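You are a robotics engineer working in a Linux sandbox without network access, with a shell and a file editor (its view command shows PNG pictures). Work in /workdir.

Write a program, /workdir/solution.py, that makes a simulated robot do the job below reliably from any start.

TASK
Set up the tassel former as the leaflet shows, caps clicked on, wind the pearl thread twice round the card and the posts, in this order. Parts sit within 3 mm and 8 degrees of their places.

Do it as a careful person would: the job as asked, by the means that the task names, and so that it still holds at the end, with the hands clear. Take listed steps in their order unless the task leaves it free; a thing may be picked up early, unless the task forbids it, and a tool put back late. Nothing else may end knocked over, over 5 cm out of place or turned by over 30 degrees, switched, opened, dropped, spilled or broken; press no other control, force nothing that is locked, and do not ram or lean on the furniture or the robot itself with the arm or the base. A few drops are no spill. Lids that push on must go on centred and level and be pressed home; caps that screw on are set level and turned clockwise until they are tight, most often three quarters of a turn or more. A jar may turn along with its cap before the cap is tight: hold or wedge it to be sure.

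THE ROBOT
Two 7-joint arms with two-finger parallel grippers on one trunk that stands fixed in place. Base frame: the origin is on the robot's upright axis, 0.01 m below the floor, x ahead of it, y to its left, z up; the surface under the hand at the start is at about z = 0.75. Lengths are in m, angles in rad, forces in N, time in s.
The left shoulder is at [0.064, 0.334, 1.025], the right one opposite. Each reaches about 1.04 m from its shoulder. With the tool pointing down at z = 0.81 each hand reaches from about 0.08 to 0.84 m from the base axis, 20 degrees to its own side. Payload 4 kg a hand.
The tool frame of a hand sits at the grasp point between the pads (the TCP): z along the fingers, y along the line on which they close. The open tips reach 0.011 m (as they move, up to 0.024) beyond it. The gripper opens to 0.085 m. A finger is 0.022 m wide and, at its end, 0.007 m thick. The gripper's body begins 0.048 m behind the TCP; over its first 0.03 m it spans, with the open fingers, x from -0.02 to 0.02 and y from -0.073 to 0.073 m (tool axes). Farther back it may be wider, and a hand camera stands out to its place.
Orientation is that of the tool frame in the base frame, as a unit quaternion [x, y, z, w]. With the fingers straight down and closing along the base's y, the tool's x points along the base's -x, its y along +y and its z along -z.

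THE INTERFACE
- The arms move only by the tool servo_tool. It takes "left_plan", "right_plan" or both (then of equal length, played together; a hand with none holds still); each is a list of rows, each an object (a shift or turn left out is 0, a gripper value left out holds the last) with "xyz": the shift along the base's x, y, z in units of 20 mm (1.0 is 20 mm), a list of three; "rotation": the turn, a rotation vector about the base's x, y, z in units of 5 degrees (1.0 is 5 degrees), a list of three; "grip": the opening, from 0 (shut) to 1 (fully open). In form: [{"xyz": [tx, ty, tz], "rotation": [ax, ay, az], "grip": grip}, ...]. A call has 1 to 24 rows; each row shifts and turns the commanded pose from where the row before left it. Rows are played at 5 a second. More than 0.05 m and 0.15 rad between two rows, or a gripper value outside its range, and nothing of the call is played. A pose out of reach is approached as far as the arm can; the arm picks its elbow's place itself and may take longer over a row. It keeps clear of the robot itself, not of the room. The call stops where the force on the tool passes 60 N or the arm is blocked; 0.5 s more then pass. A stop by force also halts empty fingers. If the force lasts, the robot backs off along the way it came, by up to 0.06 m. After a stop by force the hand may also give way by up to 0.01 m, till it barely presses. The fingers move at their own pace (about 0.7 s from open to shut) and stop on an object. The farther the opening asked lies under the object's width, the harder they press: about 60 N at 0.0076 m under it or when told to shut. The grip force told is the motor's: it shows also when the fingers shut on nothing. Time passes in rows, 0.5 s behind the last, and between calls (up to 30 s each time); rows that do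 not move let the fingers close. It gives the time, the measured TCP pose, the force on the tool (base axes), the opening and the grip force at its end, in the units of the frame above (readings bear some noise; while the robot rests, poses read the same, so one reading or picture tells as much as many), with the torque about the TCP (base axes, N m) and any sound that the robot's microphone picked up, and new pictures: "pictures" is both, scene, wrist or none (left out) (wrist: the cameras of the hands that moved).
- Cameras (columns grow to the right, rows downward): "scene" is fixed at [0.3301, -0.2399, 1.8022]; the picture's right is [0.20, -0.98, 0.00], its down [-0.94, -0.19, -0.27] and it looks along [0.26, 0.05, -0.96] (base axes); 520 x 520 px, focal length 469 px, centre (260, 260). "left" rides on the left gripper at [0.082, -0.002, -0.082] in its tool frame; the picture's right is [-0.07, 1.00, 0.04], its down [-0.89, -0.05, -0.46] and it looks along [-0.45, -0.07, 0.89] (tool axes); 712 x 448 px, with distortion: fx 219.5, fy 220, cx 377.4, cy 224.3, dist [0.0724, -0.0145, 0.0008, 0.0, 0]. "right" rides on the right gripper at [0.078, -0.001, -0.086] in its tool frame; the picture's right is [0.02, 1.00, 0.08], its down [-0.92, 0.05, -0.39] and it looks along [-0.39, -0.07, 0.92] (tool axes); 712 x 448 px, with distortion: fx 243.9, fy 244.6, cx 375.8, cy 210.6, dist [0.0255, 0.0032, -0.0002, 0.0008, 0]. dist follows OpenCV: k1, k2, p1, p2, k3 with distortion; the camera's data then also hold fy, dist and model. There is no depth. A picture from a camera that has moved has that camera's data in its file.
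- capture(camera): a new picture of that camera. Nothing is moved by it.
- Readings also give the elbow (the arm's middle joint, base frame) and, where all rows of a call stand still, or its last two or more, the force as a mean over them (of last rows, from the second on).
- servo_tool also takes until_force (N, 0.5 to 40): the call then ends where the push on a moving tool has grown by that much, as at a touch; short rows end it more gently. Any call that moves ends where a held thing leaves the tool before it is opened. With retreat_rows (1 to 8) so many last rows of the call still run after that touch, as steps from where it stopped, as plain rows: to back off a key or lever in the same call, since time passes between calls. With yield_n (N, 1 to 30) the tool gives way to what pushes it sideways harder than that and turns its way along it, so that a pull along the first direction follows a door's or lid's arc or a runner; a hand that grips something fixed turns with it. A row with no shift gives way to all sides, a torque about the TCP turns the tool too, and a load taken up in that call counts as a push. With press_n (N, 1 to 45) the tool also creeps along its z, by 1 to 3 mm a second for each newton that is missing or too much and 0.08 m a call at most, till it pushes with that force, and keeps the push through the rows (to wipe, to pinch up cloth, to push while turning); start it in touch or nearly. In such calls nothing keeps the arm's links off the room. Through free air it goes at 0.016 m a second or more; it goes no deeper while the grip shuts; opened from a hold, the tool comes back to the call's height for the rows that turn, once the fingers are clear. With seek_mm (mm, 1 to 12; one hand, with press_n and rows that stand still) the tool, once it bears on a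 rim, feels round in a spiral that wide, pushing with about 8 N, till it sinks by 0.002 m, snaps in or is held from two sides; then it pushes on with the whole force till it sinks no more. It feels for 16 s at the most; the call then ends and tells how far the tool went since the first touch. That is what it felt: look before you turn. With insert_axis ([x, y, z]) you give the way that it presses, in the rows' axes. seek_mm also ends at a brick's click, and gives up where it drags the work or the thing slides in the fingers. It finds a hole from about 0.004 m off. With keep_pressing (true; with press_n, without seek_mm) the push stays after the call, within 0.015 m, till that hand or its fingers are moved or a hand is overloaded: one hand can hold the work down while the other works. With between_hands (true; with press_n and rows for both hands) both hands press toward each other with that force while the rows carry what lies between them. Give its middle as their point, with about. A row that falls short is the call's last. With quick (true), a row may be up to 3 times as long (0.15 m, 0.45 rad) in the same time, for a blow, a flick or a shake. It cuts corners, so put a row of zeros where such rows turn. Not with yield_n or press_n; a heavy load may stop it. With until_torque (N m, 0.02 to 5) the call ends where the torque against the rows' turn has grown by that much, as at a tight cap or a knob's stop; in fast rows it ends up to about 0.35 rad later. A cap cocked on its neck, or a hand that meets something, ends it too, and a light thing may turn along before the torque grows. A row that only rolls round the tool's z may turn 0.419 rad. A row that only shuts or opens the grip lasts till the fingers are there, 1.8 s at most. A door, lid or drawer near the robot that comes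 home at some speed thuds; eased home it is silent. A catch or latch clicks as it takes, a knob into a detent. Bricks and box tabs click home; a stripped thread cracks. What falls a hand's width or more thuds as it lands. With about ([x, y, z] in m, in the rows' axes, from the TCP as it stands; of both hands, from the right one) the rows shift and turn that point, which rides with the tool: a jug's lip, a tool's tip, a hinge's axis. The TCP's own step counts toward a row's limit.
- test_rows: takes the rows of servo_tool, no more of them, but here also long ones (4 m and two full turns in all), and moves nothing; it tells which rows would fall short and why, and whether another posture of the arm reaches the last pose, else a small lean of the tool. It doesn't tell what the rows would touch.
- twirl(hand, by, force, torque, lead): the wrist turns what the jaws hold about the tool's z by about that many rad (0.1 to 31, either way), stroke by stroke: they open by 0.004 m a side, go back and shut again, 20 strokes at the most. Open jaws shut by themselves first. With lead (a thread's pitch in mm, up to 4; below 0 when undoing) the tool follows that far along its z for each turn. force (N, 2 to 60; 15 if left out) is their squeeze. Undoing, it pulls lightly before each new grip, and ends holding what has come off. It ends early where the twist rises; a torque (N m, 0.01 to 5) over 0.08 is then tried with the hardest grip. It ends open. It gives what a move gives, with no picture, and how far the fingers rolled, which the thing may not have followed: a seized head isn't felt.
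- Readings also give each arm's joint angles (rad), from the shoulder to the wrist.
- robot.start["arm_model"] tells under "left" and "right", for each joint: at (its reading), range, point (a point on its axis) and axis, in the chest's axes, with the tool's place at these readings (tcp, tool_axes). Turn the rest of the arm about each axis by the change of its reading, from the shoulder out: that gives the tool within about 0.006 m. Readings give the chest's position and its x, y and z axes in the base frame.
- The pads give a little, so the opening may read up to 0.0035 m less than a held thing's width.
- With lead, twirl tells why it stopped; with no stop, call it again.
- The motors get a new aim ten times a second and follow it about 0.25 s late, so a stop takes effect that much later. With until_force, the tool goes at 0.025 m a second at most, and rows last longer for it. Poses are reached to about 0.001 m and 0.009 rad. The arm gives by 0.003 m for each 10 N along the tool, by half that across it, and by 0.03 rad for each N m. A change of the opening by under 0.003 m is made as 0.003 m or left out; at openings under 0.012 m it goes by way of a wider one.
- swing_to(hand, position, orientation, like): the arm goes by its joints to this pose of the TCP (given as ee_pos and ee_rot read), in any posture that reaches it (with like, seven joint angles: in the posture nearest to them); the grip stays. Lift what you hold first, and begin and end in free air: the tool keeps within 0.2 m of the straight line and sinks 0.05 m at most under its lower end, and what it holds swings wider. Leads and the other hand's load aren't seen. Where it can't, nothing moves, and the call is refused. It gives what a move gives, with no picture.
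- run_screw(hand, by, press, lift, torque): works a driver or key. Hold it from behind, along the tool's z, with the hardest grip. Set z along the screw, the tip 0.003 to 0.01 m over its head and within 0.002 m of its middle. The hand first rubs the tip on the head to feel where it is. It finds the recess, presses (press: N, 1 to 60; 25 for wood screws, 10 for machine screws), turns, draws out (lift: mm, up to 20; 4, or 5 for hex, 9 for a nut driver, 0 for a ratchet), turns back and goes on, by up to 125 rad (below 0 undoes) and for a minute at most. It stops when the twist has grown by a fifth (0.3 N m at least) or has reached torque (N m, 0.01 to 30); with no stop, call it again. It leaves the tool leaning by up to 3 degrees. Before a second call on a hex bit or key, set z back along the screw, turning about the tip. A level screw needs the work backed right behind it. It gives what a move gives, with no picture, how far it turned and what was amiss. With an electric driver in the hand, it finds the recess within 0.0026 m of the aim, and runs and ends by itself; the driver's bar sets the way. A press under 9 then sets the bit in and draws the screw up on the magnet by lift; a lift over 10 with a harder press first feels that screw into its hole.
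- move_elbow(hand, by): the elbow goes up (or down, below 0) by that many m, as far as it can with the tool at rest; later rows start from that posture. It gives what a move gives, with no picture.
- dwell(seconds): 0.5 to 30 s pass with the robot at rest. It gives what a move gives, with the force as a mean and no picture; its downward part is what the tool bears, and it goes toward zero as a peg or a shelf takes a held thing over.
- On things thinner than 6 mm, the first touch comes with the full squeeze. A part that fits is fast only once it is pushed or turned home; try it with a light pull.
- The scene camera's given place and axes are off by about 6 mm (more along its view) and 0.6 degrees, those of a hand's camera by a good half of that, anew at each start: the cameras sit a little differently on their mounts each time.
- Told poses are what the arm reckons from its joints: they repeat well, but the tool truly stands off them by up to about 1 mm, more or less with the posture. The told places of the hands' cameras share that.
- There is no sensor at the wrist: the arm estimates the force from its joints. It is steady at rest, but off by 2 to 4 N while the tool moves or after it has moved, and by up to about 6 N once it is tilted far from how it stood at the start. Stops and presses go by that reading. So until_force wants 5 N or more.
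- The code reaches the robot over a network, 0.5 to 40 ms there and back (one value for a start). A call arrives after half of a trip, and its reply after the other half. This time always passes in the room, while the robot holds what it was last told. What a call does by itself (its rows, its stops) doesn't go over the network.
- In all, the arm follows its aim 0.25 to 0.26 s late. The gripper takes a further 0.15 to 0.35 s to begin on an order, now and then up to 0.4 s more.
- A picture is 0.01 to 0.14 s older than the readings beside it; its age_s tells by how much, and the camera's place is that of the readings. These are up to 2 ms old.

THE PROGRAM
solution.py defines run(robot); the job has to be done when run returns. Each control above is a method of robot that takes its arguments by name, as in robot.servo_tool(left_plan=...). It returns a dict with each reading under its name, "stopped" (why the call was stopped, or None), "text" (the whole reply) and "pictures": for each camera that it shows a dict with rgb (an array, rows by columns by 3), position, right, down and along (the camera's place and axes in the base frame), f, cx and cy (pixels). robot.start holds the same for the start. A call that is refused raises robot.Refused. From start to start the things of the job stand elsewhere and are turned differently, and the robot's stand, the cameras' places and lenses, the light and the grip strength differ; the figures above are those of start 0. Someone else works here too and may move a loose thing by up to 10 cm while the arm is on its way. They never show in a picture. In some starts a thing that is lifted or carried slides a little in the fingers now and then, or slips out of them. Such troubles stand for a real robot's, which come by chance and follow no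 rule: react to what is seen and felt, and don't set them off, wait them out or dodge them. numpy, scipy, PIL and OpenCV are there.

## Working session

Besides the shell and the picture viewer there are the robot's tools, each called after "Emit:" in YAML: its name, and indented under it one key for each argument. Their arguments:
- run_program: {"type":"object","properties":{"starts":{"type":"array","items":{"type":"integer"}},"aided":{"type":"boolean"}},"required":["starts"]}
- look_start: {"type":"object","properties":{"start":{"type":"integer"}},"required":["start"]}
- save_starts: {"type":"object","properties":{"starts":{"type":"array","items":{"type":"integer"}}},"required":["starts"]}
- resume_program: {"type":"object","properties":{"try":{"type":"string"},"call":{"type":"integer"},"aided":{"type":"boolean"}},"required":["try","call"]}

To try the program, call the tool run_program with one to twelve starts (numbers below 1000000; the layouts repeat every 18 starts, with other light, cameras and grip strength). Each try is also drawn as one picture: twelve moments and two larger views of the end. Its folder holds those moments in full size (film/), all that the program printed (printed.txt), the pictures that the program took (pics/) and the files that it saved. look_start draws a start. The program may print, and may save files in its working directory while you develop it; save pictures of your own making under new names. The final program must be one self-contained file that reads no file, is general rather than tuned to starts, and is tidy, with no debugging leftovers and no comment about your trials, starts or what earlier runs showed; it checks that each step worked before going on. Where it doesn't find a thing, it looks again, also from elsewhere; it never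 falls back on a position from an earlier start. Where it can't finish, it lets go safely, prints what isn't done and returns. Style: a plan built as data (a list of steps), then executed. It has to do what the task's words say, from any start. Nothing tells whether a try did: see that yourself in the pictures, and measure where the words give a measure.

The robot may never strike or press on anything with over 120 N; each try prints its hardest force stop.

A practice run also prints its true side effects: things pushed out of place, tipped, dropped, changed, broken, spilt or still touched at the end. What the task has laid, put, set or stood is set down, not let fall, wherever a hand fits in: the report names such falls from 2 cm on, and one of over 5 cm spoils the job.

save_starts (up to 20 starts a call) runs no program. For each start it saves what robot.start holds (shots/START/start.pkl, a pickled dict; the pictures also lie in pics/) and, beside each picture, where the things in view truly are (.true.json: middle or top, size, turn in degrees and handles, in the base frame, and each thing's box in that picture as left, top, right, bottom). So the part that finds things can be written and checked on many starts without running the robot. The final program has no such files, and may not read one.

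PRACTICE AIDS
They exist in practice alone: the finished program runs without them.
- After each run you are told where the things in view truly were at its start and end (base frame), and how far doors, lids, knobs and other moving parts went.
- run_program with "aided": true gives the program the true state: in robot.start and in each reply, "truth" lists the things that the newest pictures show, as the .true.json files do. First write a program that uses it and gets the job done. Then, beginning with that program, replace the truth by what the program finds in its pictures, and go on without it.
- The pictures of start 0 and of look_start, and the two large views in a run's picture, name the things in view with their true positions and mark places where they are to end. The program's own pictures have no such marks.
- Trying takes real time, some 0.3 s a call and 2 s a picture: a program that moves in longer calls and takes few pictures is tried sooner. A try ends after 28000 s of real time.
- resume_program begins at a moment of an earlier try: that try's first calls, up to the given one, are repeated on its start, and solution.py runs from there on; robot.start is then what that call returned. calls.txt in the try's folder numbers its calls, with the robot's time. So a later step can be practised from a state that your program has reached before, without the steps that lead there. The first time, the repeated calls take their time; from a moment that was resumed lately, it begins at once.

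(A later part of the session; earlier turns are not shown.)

```bash
cd /workdir && wc -l src/*.py && cat src/a_geo.py src/d_arm.py
```

```text
  269 src/a_geo.py
  268 src/b_view.py
  248 src/c_bench.py
  188 src/d_arm.py
  168 src/e_plan.py
  544 src/f_job.py
 1685 total
"""Set up the tassel former and wind the pearl thread twice round it.

The right hand builds, the left hand watches from the side and fetches what lies
out of the right hand's reach. Things are found by fitting models of them to the
hand cameras' pictures. Poses are 4x4 matrices; models are given in millimetres.
"""
import contextlib
import copy
import itertools
from typing import Callable, NamedTuple

import cv2
import numpy as np
from scipy import ndimage, signal
from scipy.spatial.transform import Rotation

X, Y, Z = np.eye(3)
MM = 0.001
WORK_HEIGHT = 0.75
DEG = np.pi / 180
CORNERS = np.array(list(itertools.product((-1.0, 1.0), repeat=3)))
inv, norm = np.linalg.inv, np.linalg.norm


# ---------------------------------------------------------------- geometry

def frame(place=(0, 0, 0), axes=np.eye(3)):
    pose = np.eye(4)
    pose[:3, :3], pose[:3, 3] = axes, place
    return pose


def turn(axis, degrees):
    return frame(axes=Rotation.from_rotvec(axis * degrees * DEG).as_matrix())


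def carry(pose, points):
    """Points of a body under one pose, or under each of a stack of poses."""
    moved = np.asarray(points) @ np.swapaxes(pose[..., :3, :3], -1, -2)
    return moved + (pose[:3, 3] if pose.ndim == 2 else pose[:, None, :3, 3])


def nudged(pose, steps, axes=np.eye(3)):
    """The pose after a shift and a turn about its own origin, both along the given axes."""
    steps = np.asarray(steps, float)
    out = np.broadcast_to(pose, steps.shape[:-1] + (4, 4)).copy()
    out[..., :3, :3] = Rotation.from_rotvec(steps[..., 3:] @ axes.T).as_matrix() @ pose[..., :3, :3]
    out[..., :3, 3] += steps[..., :3] @ axes.T
    return out


def lattice(*ranges):
    return np.stack(np.meshgrid(*ranges, indexing="ij"), -1).reshape(-1, len(ranges)).astype(float)


def span(reach, step):
    count = int(round(reach / step))
    return np.arange(-count, count + 1) * step


def first(items):
    return items[0]


def unit(vectors):
    return vectors / np.maximum(norm(vectors, axis=-1, keepdims=True), 1e-12)


def wrap(degrees, period=360):
    return (degrees + period / 2) % period - period / 2


def bearing(vector):
    return np.arctan2(vector[..., 1], vector[..., 0]) / DEG


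def angle(a, b):
    return np.arccos(np.clip(unit(a) @ unit(b), -1, 1)) / DEG


def entry(origin, rays, half):
    """How far along each ray a box about the origin of coordinates begins (inf: missed)."""
    slope = 1 / np.where(np.abs(rays) < 1e-9, 1e-9, rays)
    middle, spread = -origin * slope, half * np.abs(slope)
    near, far = (middle - spread).max(-1), (middle + spread).min(-1)
    return np.where((near < far) & (far > 0), near, np.inf)


def in_sight(eye, points, boxes):
    """The share of the points that none of the boxes hides from the eye."""
    return np.all([entry((eye - pose[:3, 3]) @ pose[:3, :3], (points - eye) @ pose[:3, :3], half) > 1
                   for pose, half in boxes], 0).mean()


def clearance(poses, carried, boxes):
    """For each pose of a body made of the carried boxes, its gap to the nearest of the other boxes."""
    moved = np.concatenate([poses @ local for local, _ in carried])
    halves = np.repeat([half for _, half in carried], len(poses), 0)
    least = np.full(len(moved), 0.1)
    for pose, half in boxes:
        local = inv(pose) @ moved
        near = norm(np.maximum(np.abs(local[:, :3, 3]) - half, 0), axis=1) - norm(halves, axis=1) < least
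        own = np.swapaxes(local[near, :3, :3], 1, 2)
        crossed = np.cross(own[:, :, None], np.eye(3)).reshape(-1, 9, 3)
        axes = unit(np.concatenate([own, own * 0 + np.eye(3), crossed + 1e-9], 1))
        gaps = (np.abs(axes @ local[near, :3, 3:]) - np.abs(axes) @ half[:, None]
                - np.abs(axes @ local[near, :3, :3]) @ halves[near, :, None])
        least[near] = np.minimum(least[near], gaps.max((1, 2)))
    return least.reshape(len(carried), -1).min(0)


# ---------------------------------------------------------------- models

class Shape:
    """A body as solid boxes, short edge pieces and sample points on its surface."""

    def __init__(self, scale, colour=None):
        self.k, self.colour = scale * MM, colour
        self.boxes, self.hollows = [], []
        self.ends, self.faces = np.zeros((0, 2, 3)), np.zeros((0, 2, 3))
        self.smooth = np.zeros(0, bool)
        self.skin, self.area = np.zeros((0, 3)), np.zeros((0, 3))

    def edge(self, a, b, face, other, step, smooth=False):
        """An edge between two faces; a smooth one shows only on the silhouette."""
        count = max(1, int(round(norm(b - a) / step)))
        knots = np.linspace(a, b, count + 1) * self.k
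        self.ends = np.r_[self.ends, np.stack([knots[:-1], knots[1:]], 1)]
        self.faces = np.r_[self.faces, [[face, other]] * count]
        self.smooth = np.r_[self.smooth, [smooth] * count]

    def ring(self, middle, half, face, side, step):
        """A level rectangle of edges; its side faces look out (1) or in (-1), or it is flat (0)."""
        for out, along in ((X, Y), (-X, Y), (Y, X), (-Y, X)):
            mid, reach = middle + out * [*half, 0], along * [*half, 0]
            self.edge(mid - reach, mid + reach, face, out * side if side else face, step)

    def solid(self, middle, half, patch=None):
        middle, half = np.array(middle, float), np.array(half, float)
        self.boxes.append((frame(middle * self.k), half * self.k))
        for axis, sign in itertools.product(range(3), (-1, 1)) if patch else ():
            counts = np.maximum(1, np.round(2 * half / patch)).astype(int)
            ranges = [((np.arange(n) + 0.5) / n * 2 - 1) * h for n, h in zip(counts, half)]
            ranges[axis] = [sign * half[axis]]
            points = lattice(*ranges) + middle
            area = np.eye(3)[axis] * sign * 4 * half.prod() / half[axis] / len(points)
            self.skin = np.r_[self.skin, points * self.k]
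            self.area = np.r_[self.area, [area] * len(points)]

    def block(self, middle, half, step, patch=None):
        self.solid(middle, half, patch)
        middle, half = np.array(middle, float), np.array(half, float)
        for up in (Z, -Z):
            self.ring(middle + up * half, half[:2], up, 1, step)
        for a, b in itertools.product((X, -X), (Y, -Y)):
            self.edge(middle + (a + b - Z) * half, middle + (a + b + Z) * half, a, b, step)

    def turned(self, profile, sectors):
        """A body of revolution from (radius, height) pairs, bottom to top."""
        around = np.arange(sectors) * 2 * np.pi / sectors
        mesh = np.array([[[r * np.cos(t), r * np.sin(t), z] for t in around] for r, z in profile])
        beside = np.roll(mesh, -1, 1)
        area = np.cross(beside[:-1] - mesh[1:], beside[1:] - mesh[:-1]) / 2
        face = unit(area)
        for i, j in np.ndindex(face.shape[:2]):
            if i:
                self.edge(mesh[i, j], beside[i, j], face[i - 1, j], face[i, j], np.inf, True)
            if profile[i][1] != profile[i + 1][1]:
                self.edge(mesh[i, j], mesh[i + 1, j], face[i, j - 1], face[i, j], np.inf, True)
        middles = (mesh[1:] + mesh[:-1] + beside[1:] + beside[:-1]) / 4
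        self.skin = np.r_[self.skin, middles.reshape(-1, 3) * self.k]
        self.area = np.r_[self.area, area.reshape(-1, 3)]

    def hollow(self, middle, face, around):
        """A hole or groove, which looks darker than the points around it."""
        self.hollows.append((np.array([middle, *(middle + np.array(around))]) * self.k, face))

    def placed(self, pose):
        return [(pose @ local, half) for local, half in self.boxes]


SOCKET_Y = 29.8
POST_HOLDERS = ((70, -134.7), (70, -199.4))
CARD_HOLDER = (-3, -168)


def make_shapes(scale):
    """The things of the job. Each has z up and its long level axis along y when in its place."""
    shapes = {name: Shape(scale, colour) for name, colour in dict(
        board=None, stand="green", post="wood", collar="wood", card="wood", cap="red", bead="teal").items()}
    board, stand, post, collar, card, cap, bead = shapes.values()
    board.block((0, 0, -5.7), (119.5, 239.6, 4.7), 25)
    board.ring(0.4 * Z, (112.5, 232.4), Z, 0, 25)
    for x, y in POST_HOLDERS:
        board.solid((x, y, 9), (12.5, 14.5, 9))
    board.solid((*CARD_HOLDER, 9), (6.5, 29.5, 9))
    stand.solid((0, 0, 7.5), (49.3, 68.9, 7), 20)
    stand.ring(14.4 * Z, (49.9, 69.8), Z, 1, 14)
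    stand.ring(0.7 * Z, (49.3, 68.9), -Z, 1, 14)
    for y in (SOCKET_Y, -SOCKET_Y):
        stand.solid((0, y, 25.4), (12.4, 14.4, 10.4))
        stand.ring(y * Y + 35.8 * Z, (13, 15.2), Z, 1, 14)
        stand.ring(y * Y + 15.1 * Z, (12.4, 14.4), -Z, 1, 14)
    stand.smooth[:] = True
    post.block((0, 0, 0), (7, 9, 56), 14, 9)
    post.turned([(3, 56), (3, 63), (2, 65), (0, 66)], 6)
    post.solid((0, 0, 60.5), (2, 2, 4.5))
    for face, z in itertools.product((Y, -Y), (-25, 10, 48)):
        post.hollow(9 * face + z * Z, face, [4.3 * X, -4.3 * X])
    for up in (Z, -Z):
        collar.ring(6 * up, (16.6, 18.6), up, 1, 12)
        collar.ring(4.5 * up, (7.6, 9.6), up, -1, 12)
    for a, b in itertools.product((X, -X), (Y, -Y)):
        collar.edge(16.6 * a + 18.6 * b - 6 * Z, 16.6 * a + 18.6 * b + 6 * Z, a, b, 12)
    for sign in (-1, 1):
        collar.solid((0, sign * 14.1, 0), (16.6, 4.5, 6), 9)
        collar.solid((sign * 12.1, 0, 0), (4.5, 9.6, 6), 9)
    card.block((0, 0, 0), (1, 24, 40), 12, 12)
    cap.turned([(0, -9), (11.4, -9), (12.1, -4), (11.7, 1), (9.4, 7.5), (0, 9.2)], 16)
    cap.hollow(-9 * Z, -Z, [[7 * np.cos(t), 7 * np.sin(t), 0] for t in range(6)])
    cap.solid((0, 0, 0), (10.5, 10.5, 9))
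    bead.turned([(0, -7.5), (5, -7.5), (8.6, -3), (8.6, 3), (5, 7.5), (0, 7.5)], 12)
    bead.solid((0, 0, 0), (7.5, 7.5, 7.5))
    return shapes


def tip_reach(gap):
    """How far the fingertips stand beyond the TCP at this opening."""
    return np.sqrt(0.0575 ** 2 - (gap / 2 - 0.0055) ** 2) - 0.0332


def leaflet_shape():
    """The leaflet with its dark panel, from the middle of its lower edge; x runs up the sheet."""
    leaflet = Shape(1, "green")
    leaflet.solid((163, 0, -8), (163, 210, 8))
    leaflet.solid((64.5, -130.5, 0), (48.5, 70.5, 0.1), 14)
    leaflet.ring(np.array([64.5, -130.5, 0]), (48.5, 70.5), Z, 0, 20)
    return leaflet


def pad_shape():
    """The clean edges of a finger pad, from the middle of its inner face's tip."""
    pad = Shape(1)
    for a, b, step in (((-7, 0.2, 0.9), (7, 0.2, 0.9), 4), ((-11, 0.2, -5), (-11, 0.2, -25), 4),
                       ((10, 1.2, -1.2), (10, 5.7, -1.2), 1.5)):
        pad.edge(np.array(a), np.array(b), X, -X, step)
    return pad


def gripper_boxes(gap, camera):
    """The gripper at this opening, with its camera and wrist, as boxes in the tool frame."""
    tip, boxes = tip_reach(gap), []
    for side in (-1, 1):
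        def link(a, b, width, thickness):
            a, b = np.array([0, side * a[0], a[1]]), np.array([0, side * b[0], b[1]])
            along = unit(b - a)
            axes = np.c_[X, np.cross(along, X), along]
            boxes.append((frame((a + b) / 2, axes), np.array([width, thickness, norm(b - a) / 2])))
        y = gap / 2
        link((y + 0.00375, tip), (y + 0.00375, tip - 0.0375), 0.011, 0.00375)
        link((y + 0.006, tip - 0.008), (y + 0.011, tip - 0.04), 0.008, 0.005)
        link((y + 0.003, tip - 0.042), (y + 0.032, tip - 0.052), 0.0135, 0.009)
        link((y + 0.007, tip - 0.042), (0.0127, -0.078), 0.0195, 0.007)
        link((y + 0.0255, tip - 0.051), (0.055 + 0.3 * y, -0.085), 0.0135, 0.007)
    boxes.append((frame([0, 0, -0.063]), np.array([0.02, 0.02, 0.015])))
    boxes.append((frame([0, 0, -0.112]), np.array([0.038, 0.045, 0.039])))
    boxes.append((frame([0, 0, -0.24]), np.array([0.047, 0.047, 0.09])))
    boxes.append((frame(camera - [0, 0, 0.015]), np.array([0.025, 0.035, 0.025])))
    return boxes


# ---------------------------------------------------------------- the arms

WRIST_TO_TCP, UPPER_ARM, FOREARM = 0.3095, 0.421, 0.3144
# How far the elbow may stand out to the side, in degrees about the line from shoulder to wrist.
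SWIVELS = np.arange(10, 105, 0.5)
# The joint angles that are used: clear of the joints' ends, and of a straight shoulder, elbow or wrist.
JOINT_RANGES = np.array([(-2.8, 2.8), (0.25, 2), (-2.8, 2.8), (0.28, 2.42), (-0.7, 2.75), (0.55, 1.92), (-2.85, 2.85)])
FULLY_OPEN = 0.085


class Trouble(Exception):
    """Something did not go as planned; the step may be tried again."""


def attitude(heading, lean, roll=0):
    """Tool axes with the fingers leaning from straight down toward a heading, the camera on top."""
    angles = np.stack(np.broadcast_arrays(heading, roll, np.negative(lean)), -1)
    return Rotation.from_euler("ZXY", angles, degrees=True).as_matrix() * [1, -1, -1]


def raised(pose, height):
    return frame(height * Z) @ pose


class Arm:
    """One arm with its gripper and camera, and the part that it holds."""

    def __init__(self, robot, reading, name):
        self.robot, self.reading, self.name = robot, reading, name
        self.side = 1 if name == "left" else -1
        upright, level = reading["arm_model"][name]["point"][:2]
        self.shoulder = reading["chest position"] + np.r_[upright[:2], level[2]] @ reading["chest axes"]
        picture = reading["pictures"][name]
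        self.camera, self.eye = Camera(picture), carry(inv(self.pose), picture["position"])
        self.other = self.part = self.hold = self.width = self.origin = self.heard = None

    def call(self, control, **arguments):
        try:
            reply = getattr(self.robot, control)(**arguments)
        except self.robot.Refused as refusal:
            raise Trouble(f"{control} was refused: {refusal}") from None
        self.reading.update(reply)
        self.heard = str(reply.get("heard"))
        return reply

    def read(self, what):
        return np.array(self.reading[f"{self.name}_{what}"], float)

    @property
    def pose(self):
        return frame(self.read("ee_pos"), Rotation.from_quat(self.read("ee_rot")).as_matrix())

    @property
    def gap(self):
        return float(self.read("finger_gap"))

    @property
    def holding(self):
        return self.part is not None and self.gap > max(0.4 * self.width, self.width - 0.0033)

    def boxes(self, gap=None):
        return gripper_boxes(self.gap if gap is None else gap, self.eye)

    def placed(self, pose=None):
        return [((self.pose if pose is None else pose) @ local, half) for local, half in self.boxes()]

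    def angles(self, poses):
        """Heading, lean and roll, with the heading in the range that this wrist can turn through."""
        euler = Rotation.from_matrix(poses[..., :3, :3] * [1, -1, -1]).as_euler("ZXY", degrees=True)
        middle = -70 * self.side
        return np.stack([wrap(euler[..., 0] - middle) + middle, -euler[..., 2], euler[..., 1]], -1)

    def postures(self, poses, swivels):
        """The joint angles and the elbow's place for each tool pose and each swivel."""
        wrist = (poses[:, :3, 3] - WRIST_TO_TCP * poses[:, :3, 2] - self.shoulder)[:, None]
        reach = np.clip(norm(wrist, axis=-1, keepdims=True), 0.2, UPPER_ARM + FOREARM - 1e-4)
        line, out = unit(wrist), unit(np.cross(Z, wrist))
        along = (UPPER_ARM ** 2 - FOREARM ** 2 + reach ** 2) / (2 * reach)
        swivels = np.reshape(swivels, (-1, 1)) * DEG
        across = np.cross(line, out) * np.cos(swivels) + self.side * out * np.sin(swivels)
        elbow = along * line + np.sqrt(UPPER_ARM ** 2 - along ** 2) * across
        hinge = np.cross(across, line)
        upper, fore = (np.stack([np.cross(hinge, link), hinge, link], -1)
                       for link in (unit(elbow), unit(reach * line - elbow)))
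        hand = np.swapaxes(fore, -1, -2) @ poses[:, None, :3, :3] * [-1, -1, 1]

        def ball(axes, first_sign):
            return [first_sign * np.arctan2(axes[..., 1, 2], axes[..., 0, 2]), np.arccos(axes[..., 2, 2].clip(-1, 1)),
                    self.side * np.arctan2(axes[..., 2, 1], -axes[..., 2, 0])]

        bend = np.arccos((upper[..., 2] * fore[..., 2]).sum(-1))
        return np.stack(ball(upper, -self.side) + [bend] + ball(hand, self.side), -1), self.shoulder + elbow

    def comfort(self, poses, swivels):
        """For each tool pose and each swivel, the least margin to any limit and how awkward it is."""
        joints, elbow = self.postures(poses, swivels)
        wrist = (poses[:, :3, 3] - WRIST_TO_TCP * poses[:, :3, 2])[:, None] + 0 * elbow
        over_table = [elbow[..., 2] - WORK_HEIGHT - 0.16, wrist[..., 2] - WORK_HEIGHT - 0.1]
        under_shelf = [np.maximum(1.28 - joint[..., 2], 0.5 - joint[..., 0]) for joint in (elbow, wrist)]
        margins = np.concatenate([joints - JOINT_RANGES[:, 0], JOINT_RANGES[:, 1] - joints,
                                  8 * np.stack(over_table + under_shelf + [wrist[..., 0] - 0.18], -1)], -1)
        return margins.min(-1), (np.maximum(1 - margins / 0.45, 0) ** 2).sum(-1) + ((swivels - 55) / 80) ** 2

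    def strain(self, poses, slack=0.0):
        """How awkward each tool pose is for this arm (inf: out of reach)."""
        margin, cost = self.comfort(poses, np.arange(20, 100, 15))
        heading = self.angles(poses)[:, 0] * -self.side
        fine = (margin > -slack) & (np.abs(heading[:, None] - 70) < 165)
        return np.where(fine, cost, np.inf).min(1) + ((heading - 30) / 150) ** 2

    def prepare(self, poses):
        """Move the elbow so that the arm gets through as many of the poses as it can; tells how many.

        On its way the arm takes the postures that change its joints least, so the elbow drifts.
        """
        poses = np.array([self.pose] + poses)
        (joints, elbows), (margin, cost) = self.postures(poses, SWIVELS), self.comfort(poses, SWIVELS)
        now = norm(elbows[0] - self.read("elbow"), axis=1).argmin()
        fine = margin > min(-0.08, margin[0, now] - 0.02)
        fine[1:, [0, -1]] = False
        track = [[now] + [start for start in range(10, len(SWIVELS), 15)
                          if fine[0, min(start, now):max(start, now) + 1].all()]]
        for before, after in zip(joints, joints[1:]):
            track.append(norm(after - before[track[-1], None], axis=-1).argmin(1))
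        visited = np.arange(len(poses))[:, None], np.array(track)
        counts = fine[visited].cumprod(0).sum(0) - 1
        bother = (visited[1][0] != now) * (0.3 if len(poses) > 8 else 10)
        best = np.lexsort((cost[visited].mean(0) / 2 + cost[visited][-1] + bother, -counts))[0]
        if counts[best] < 1:
            raise Trouble(f"the {self.name} arm has no posture for its way")
        if best:
            by = elbows[0, track[0][best], 2] - self.read("elbow")[2]
            self.call("move_elbow", hand=self.name, by=float(np.clip(by, -0.4, 0.4)))
        return counts[best] if counts[best] == len(poses) - 1 else max(1, 2 * counts[best] // 3)

    def aimed(self, eye, heading, lean):
        """The tool pose that puts the camera at this place."""
        axes = attitude(heading, lean)
        return frame(eye - axes @ self.eye, axes)

    def between(self, start, end, step):
        """Poses from start to end, close enough together to be rows."""
        a, b = self.angles(start), self.angles(end)
        count = int(max(norm(end[:3, 3] - start[:3, 3]) / step, norm(b - a) / 7)) + 1
        return [frame(place, attitude(*angles)) for place, angles in
                zip(np.linspace(start[:3, 3], end[:3, 3], count + 1)[1:], np.linspace(a, b, count + 1)[1:])]

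    def move(self, legs, gap=None, **options):
        """Go through legs of (pose, step). Tells whether the tool touched something on the way."""
        poses = [self.pose]
        for pose, step in legs:
            poses += self.between(poses[-1], pose, step)
        grip = {} if gap is None else {"grip": gap / FULLY_OPEN}
        while len(poses) > 1:
            count = min(24, len(poses) if options or len(poses) < 7 else self.prepare(poses[1:]))
            rows = [{"xyz": ((b - a)[:3, 3] / 0.02).tolist(),
                     "rotation": (Rotation.from_matrix((b @ inv(a))[:3, :3]).as_rotvec() / DEG / 5).tolist(), **grip}
                    for a, b in zip(poses[:count], poses[1:])]
            reply, poses = self.call("servo_tool", **{f"{self.name}_plan": rows}, **options), poses[count:]
            if self.part is not None and not self.holding:
                raise Trouble(f"the {self.part.kind} slipped out of the fingers")
            if reply["stopped"] and "until_force" in options:
                return True
            if reply["stopped"] or any("out of reach" in key for key in reply):
                raise Trouble(f"the {self.name} arm did not get where it should")
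        return False

    def go(self, pose, step=0.02, **options):
        return self.move([(pose, step)], **options)

    def grip(self, gap):
        self.call("servo_tool", **{f"{self.name}_plan": [{"grip": float(np.clip(gap / FULLY_OPEN, 0, 1))}]})

    def swing(self, pose):
        self.call("swing_to", hand=self.name, position=pose[:3, 3].tolist(),
                  orientation=Rotation.from_matrix(pose[:3, :3]).as_quat().tolist(),
                  like=self.postures(pose[None], 55)[0][0, 0].tolist())

    @property
    def twisted(self):
        """Whether the arm is in none of the postures that are planned with."""
        return norm(self.postures(self.pose[None], SWIVELS)[0][0] - self.read("joint angles"), axis=1).min() > 1

    def look(self):
        picture = self.call("capture", camera=self.name)["pictures"][self.name]
        return View(self.camera, picture, self.placed() + self.other.placed(), self.pose, self.gap)
```

```bash
cd /workdir && cat src/e_plan.py
```

```text
# ---------------------------------------------------------------- choosing a grasp

class Handling(NamedTuple):
    """How a kind of part is held and put in its place; lengths in mm."""
    widths: dict        # turn of the closing line from the part's y: (width, cost)
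    grip_height: float  # of the gripped point, along the part's z
    offset: float       # how far that point may lie off the pads' middle line
    bite: tuple         # how far it lies inside the pads: at least, and at best
    lean: float         # of the fingers, at best
    seat: float = 0     # height of the part's middle over the stand's foot
    entry: float = 0    # height over the seat at which it meets what guides it
    hover: float = 0    # height over the seat at which it is lined up


def all_round(width):
    return {spin: (width, 0) for spin in range(0, 360, 15)}


HANDLING = {
    "post": Handling({0: (18, 0), 180: (18, 0), 90: (14, 0.8), 270: (14, 0.8)}, 39, 8, (2, 12), 30, 72, 20, 40),
    "collar": Handling({0: (37.2, 0), 180: (37.2, 0), 90: (33.2, 1), 270: (33.2, 1)}, 0, 4, (-2, 3), 33, 42, 92, 106),
    "card": Handling({90: (2, 0), 270: (2, 0)}, 36, 0, (11, 11), 22, 88, 80, 92),
    "cap": Handling(all_round(24), -2.5, 8, (2.4, 6), 18, 137, 9, 16),
    "bead": Handling(all_round(18), 0, 7, (2.5, 5), 20),
}
ROUND = ("cap", "bead")
TWO_SIDED = ("collar", "card")


class Grasp(NamedTuple):
    cost: float
    arm: Arm
    pick: np.ndarray        # the tool pose that takes the part
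    width: float
    opening: float
    spin: float             # turn of the closing line from the part's y
    end_lean: float         # the lean at which the part lies as wanted
    put: np.ndarray = None  # the tool pose that sets it down
    short: float = 0        # the last bit of the way, which it slides by itself where the fingers do not fit


def seat_pose(bench, kind, side):
    return bench.stand @ frame(np.array([0, side * SOCKET_Y, HANDLING[kind].seat]) * bench.k)


def take_pose(bench, part, axes, width, end_lean, drop):
    """The tool pose with these axes that holds the part deepest while the fingertips clear the
    surface, here and (but for the drop allowed) where it is set down; and that depth in mm."""
    handling = HANDLING[part.kind]
    point = carry(part.pose, handling.grip_height * bench.k * Z)
    bites = lattice(span(handling.offset, 1), [0], np.arange(handling.bite[0], handling.bite[1] + 0.1, 0.4))
    tips = (bites * [-1, 0, 1] * MM)[:, None] + lattice([-0.0105, 0.0105], span(width / 2 + 0.008, width / 2 + 0.008)[::2], [0])
    here = point + tips @ axes.T
    spare = (4 if part.kind == "bead" else 1.2 + 2.5 * (part.misses % 2) * (part.kind == "collar")) * MM
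    end_axes = attitude(0, end_lean)
    underside = ((carry(part.pose, part.shape.skin) - point) @ axes @ end_axes[2]).min()
    fine = ((here[..., 2] > bench.floor(here) + spare) & (tips @ end_axes[2] > underside - drop)).all(1)
    depth = np.minimum(bites[:, 2], 12 - np.abs(bites[:, 0]) * 1.15)
    best = np.where(fine, depth - 0.1 * np.abs(bites[:, 0]), -np.inf).argmax()
    if not fine[best] or depth[best] < handling.bite[0]:
        return None, 0
    return frame(point - axes @ (bites[best] * [1, 0, -1] * MM + tip_reach(width) * Z), axes), depth[best]


def crowding(bench, arm, poses, gap, but):
    """A cost for how near the gripper comes to other things (inf where it would touch them)."""
    room = clearance(poses, arm.boxes(gap), bench.obstacles(but))
    above = clearance(poses, arm.boxes(gap), bench.ground())
    return np.where((room > 0.0015) & (above > -0.0005), (0.003 / np.maximum(room, 0.001)) ** 1.5, np.inf)


def grasps(bench, arm, part, tilt, drop):
    """The best ways to take the part such that it can be set down with its axis at this tilt."""
    handling, axes, found = HANDLING[part.kind], part.pose[:3, :3], []
    if part.kind == "bead":
        axes = turn(Z, bearing(axes[:, 2]))[:3, :3]
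    elif part.kind == "cap":
        level = unit(np.cross(Z + 1e-4 * X, axes[:, 2]))
        axes = np.c_[np.cross(level, axes[:, 2]), level, axes[:, 2]]
    chance = np.random.default_rng(part.misses)
    for spin, (width, cost) in handling.widths.items():
        line, width = axes @ turn(Z, spin)[:3, 1], width * bench.k
        if abs(line[2]) > 0.55:
            continue
        cost += 2 * line[2] ** 2 + 2 * np.sin(spin * DEG) ** 2 * (part.kind == "bead")
        for lean in range(-25, 76, 5):
            tool = attitude(bearing(line) - 90, lean, np.arcsin(line[2]) / DEG)
            axis = axes[:, 2] @ tool
            upright = np.arctan2(axis[0], -axis[2]) / DEG
            end_lean = wrap(upright + tilt - 20, 180 if part.kind in TWO_SIDED else 360) + 20
            if not -50 < end_lean < 80:
                continue
            pick, depth = take_pose(bench, part, tool, width, end_lean, drop)
            if pick is not None:
                total = (cost + abs(end_lean - handling.lean) / 35 + ((lean - 25) / 60) ** 2
                         + (handling.bite[1] - depth) / (1 + np.ptp(handling.bite))
                         + 0.3 * min(part.misses, 3) * chance.random())
                found += [Grasp(total + dearer, arm, pick, width, width + more, spin, end_lean)
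                          for more, dearer in ((0.014, 0), (0.007, 0.5))]
    if not found:
        return []
    picks, openings = np.array([grasp.pick for grasp in found]), np.array([grasp.opening for grasp in found])
    costs = np.array([grasp.cost for grasp in found]) + arm.strain(picks) / 2 + arm.strain(raised(picks, 0.05)) / 2
    for opening in np.unique(openings[np.isfinite(costs)]):
        chosen = (openings == opening) & np.isfinite(costs)
        costs[chosen] += crowding(bench, arm, picks[chosen], opening, part)
    return [found[i]._replace(cost=costs[i]) for i in np.argsort(costs)[:24] if np.isfinite(costs[i])]


def with_put(bench, part, grasp, places, headings, hover):
    """The grasp with the best of the tool poses that bring the part's middle to one of the places."""
    held = carry(inv(grasp.pick), part.place)
    puts = np.array([frame(place - axes @ held, axes) for place in places
                     for axes in attitude(np.asarray(headings), grasp.end_lean)])
    costs = (grasp.arm.strain(puts) + grasp.arm.strain(raised(puts, hover))) / 2
    costs += norm(puts[:, :3, 3] - part.place, axis=1)
    chosen = np.argsort(costs)[:30]
    costs = costs[chosen] + crowding(bench, grasp.arm, raised(puts[chosen], 0.002), grasp.width + 0.006, part)
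    return grasp._replace(cost=grasp.cost + costs.min(), put=puts[chosen[costs.argmin()]])


def cheapest(options):
    best = min(options, key=first, default=None)
    return best if best is not None and np.isfinite(best.cost) else None


def plan_to_seat(bench, arms, part, side):
    """A grasp with which the part can go straight to its seat, or None."""
    seat, hover = seat_pose(bench, part.kind, side), HANDLING[part.kind].hover * bench.k
    choices = [grasp._replace(cost=grasp.cost + 0.25 * arm.side) for arm in arms
               for grasp in grasps(bench, arm, part, 0, -0.0005) if part.kind == "post" or 0 <= grasp.end_lean < 61]
    for short in (0, 0.005, 0.01, 0.015) if part.kind == "card" else (0,):
        options = []
        for grasp in choices:
            turns = np.arange(0, 360, 15) if part.kind in ROUND else np.array([0, 180]) + grasp.spin
            options.append(with_put(bench, part, grasp._replace(short=short), [seat[:3, 3] + short * Z],
                                    bearing(seat[:3, 0]) + turns, hover + 0.003 - short))
        if cheapest(options):
            return cheapest(options)
    return None


def plan_to_spot(bench, arms, part, spots):
    """A grasp with which the part can be set down at one of the spots: upright, or else on its side."""
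    upside_down = bool(part.kind == "cap" and part.pose[2, 2] < -0.2)
    for tilts in ([0], [90, -90] * upside_down):
        options = []
        for arm, tilt in itertools.product(arms, tilts):
            for grasp in grasps(bench, arm, part, tilt, 0.002)[:12]:
                turned = attitude(0, grasp.end_lean) @ grasp.pick[:3, :3].T @ part.pose[:3, :3]
                height = -(part.shape.skin @ turned[2]).min()
                options.append(with_put(bench, part, grasp, spots + height * Z, np.arange(0, 360, 20), 0.05))
        if cheapest(options):
            return cheapest(options)
    return None


def winding_way(start, end):
    """Evenly spaced bearings and places, in the stand's frame, on a rounded loop about the former."""
    bearings = np.linspace(start, end, 1000)
    ahead, left = np.cos(bearings * DEG), np.sin(bearings * DEG)
    radius = ((ahead / np.where(ahead > 0, 0.078, 0.04)) ** 4 + (left / 0.105) ** 4) ** -0.25
    places = np.c_[radius * ahead, radius * left, np.full(len(radius), 0.108)]
    walked = np.r_[0, np.cumsum(norm(np.diff(places, axis=0), axis=1))]
    chosen = np.r_[np.searchsorted(walked, np.arange(0, walked[-1], 0.012)), -1]
    return bearings[chosen], places[chosen]
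```

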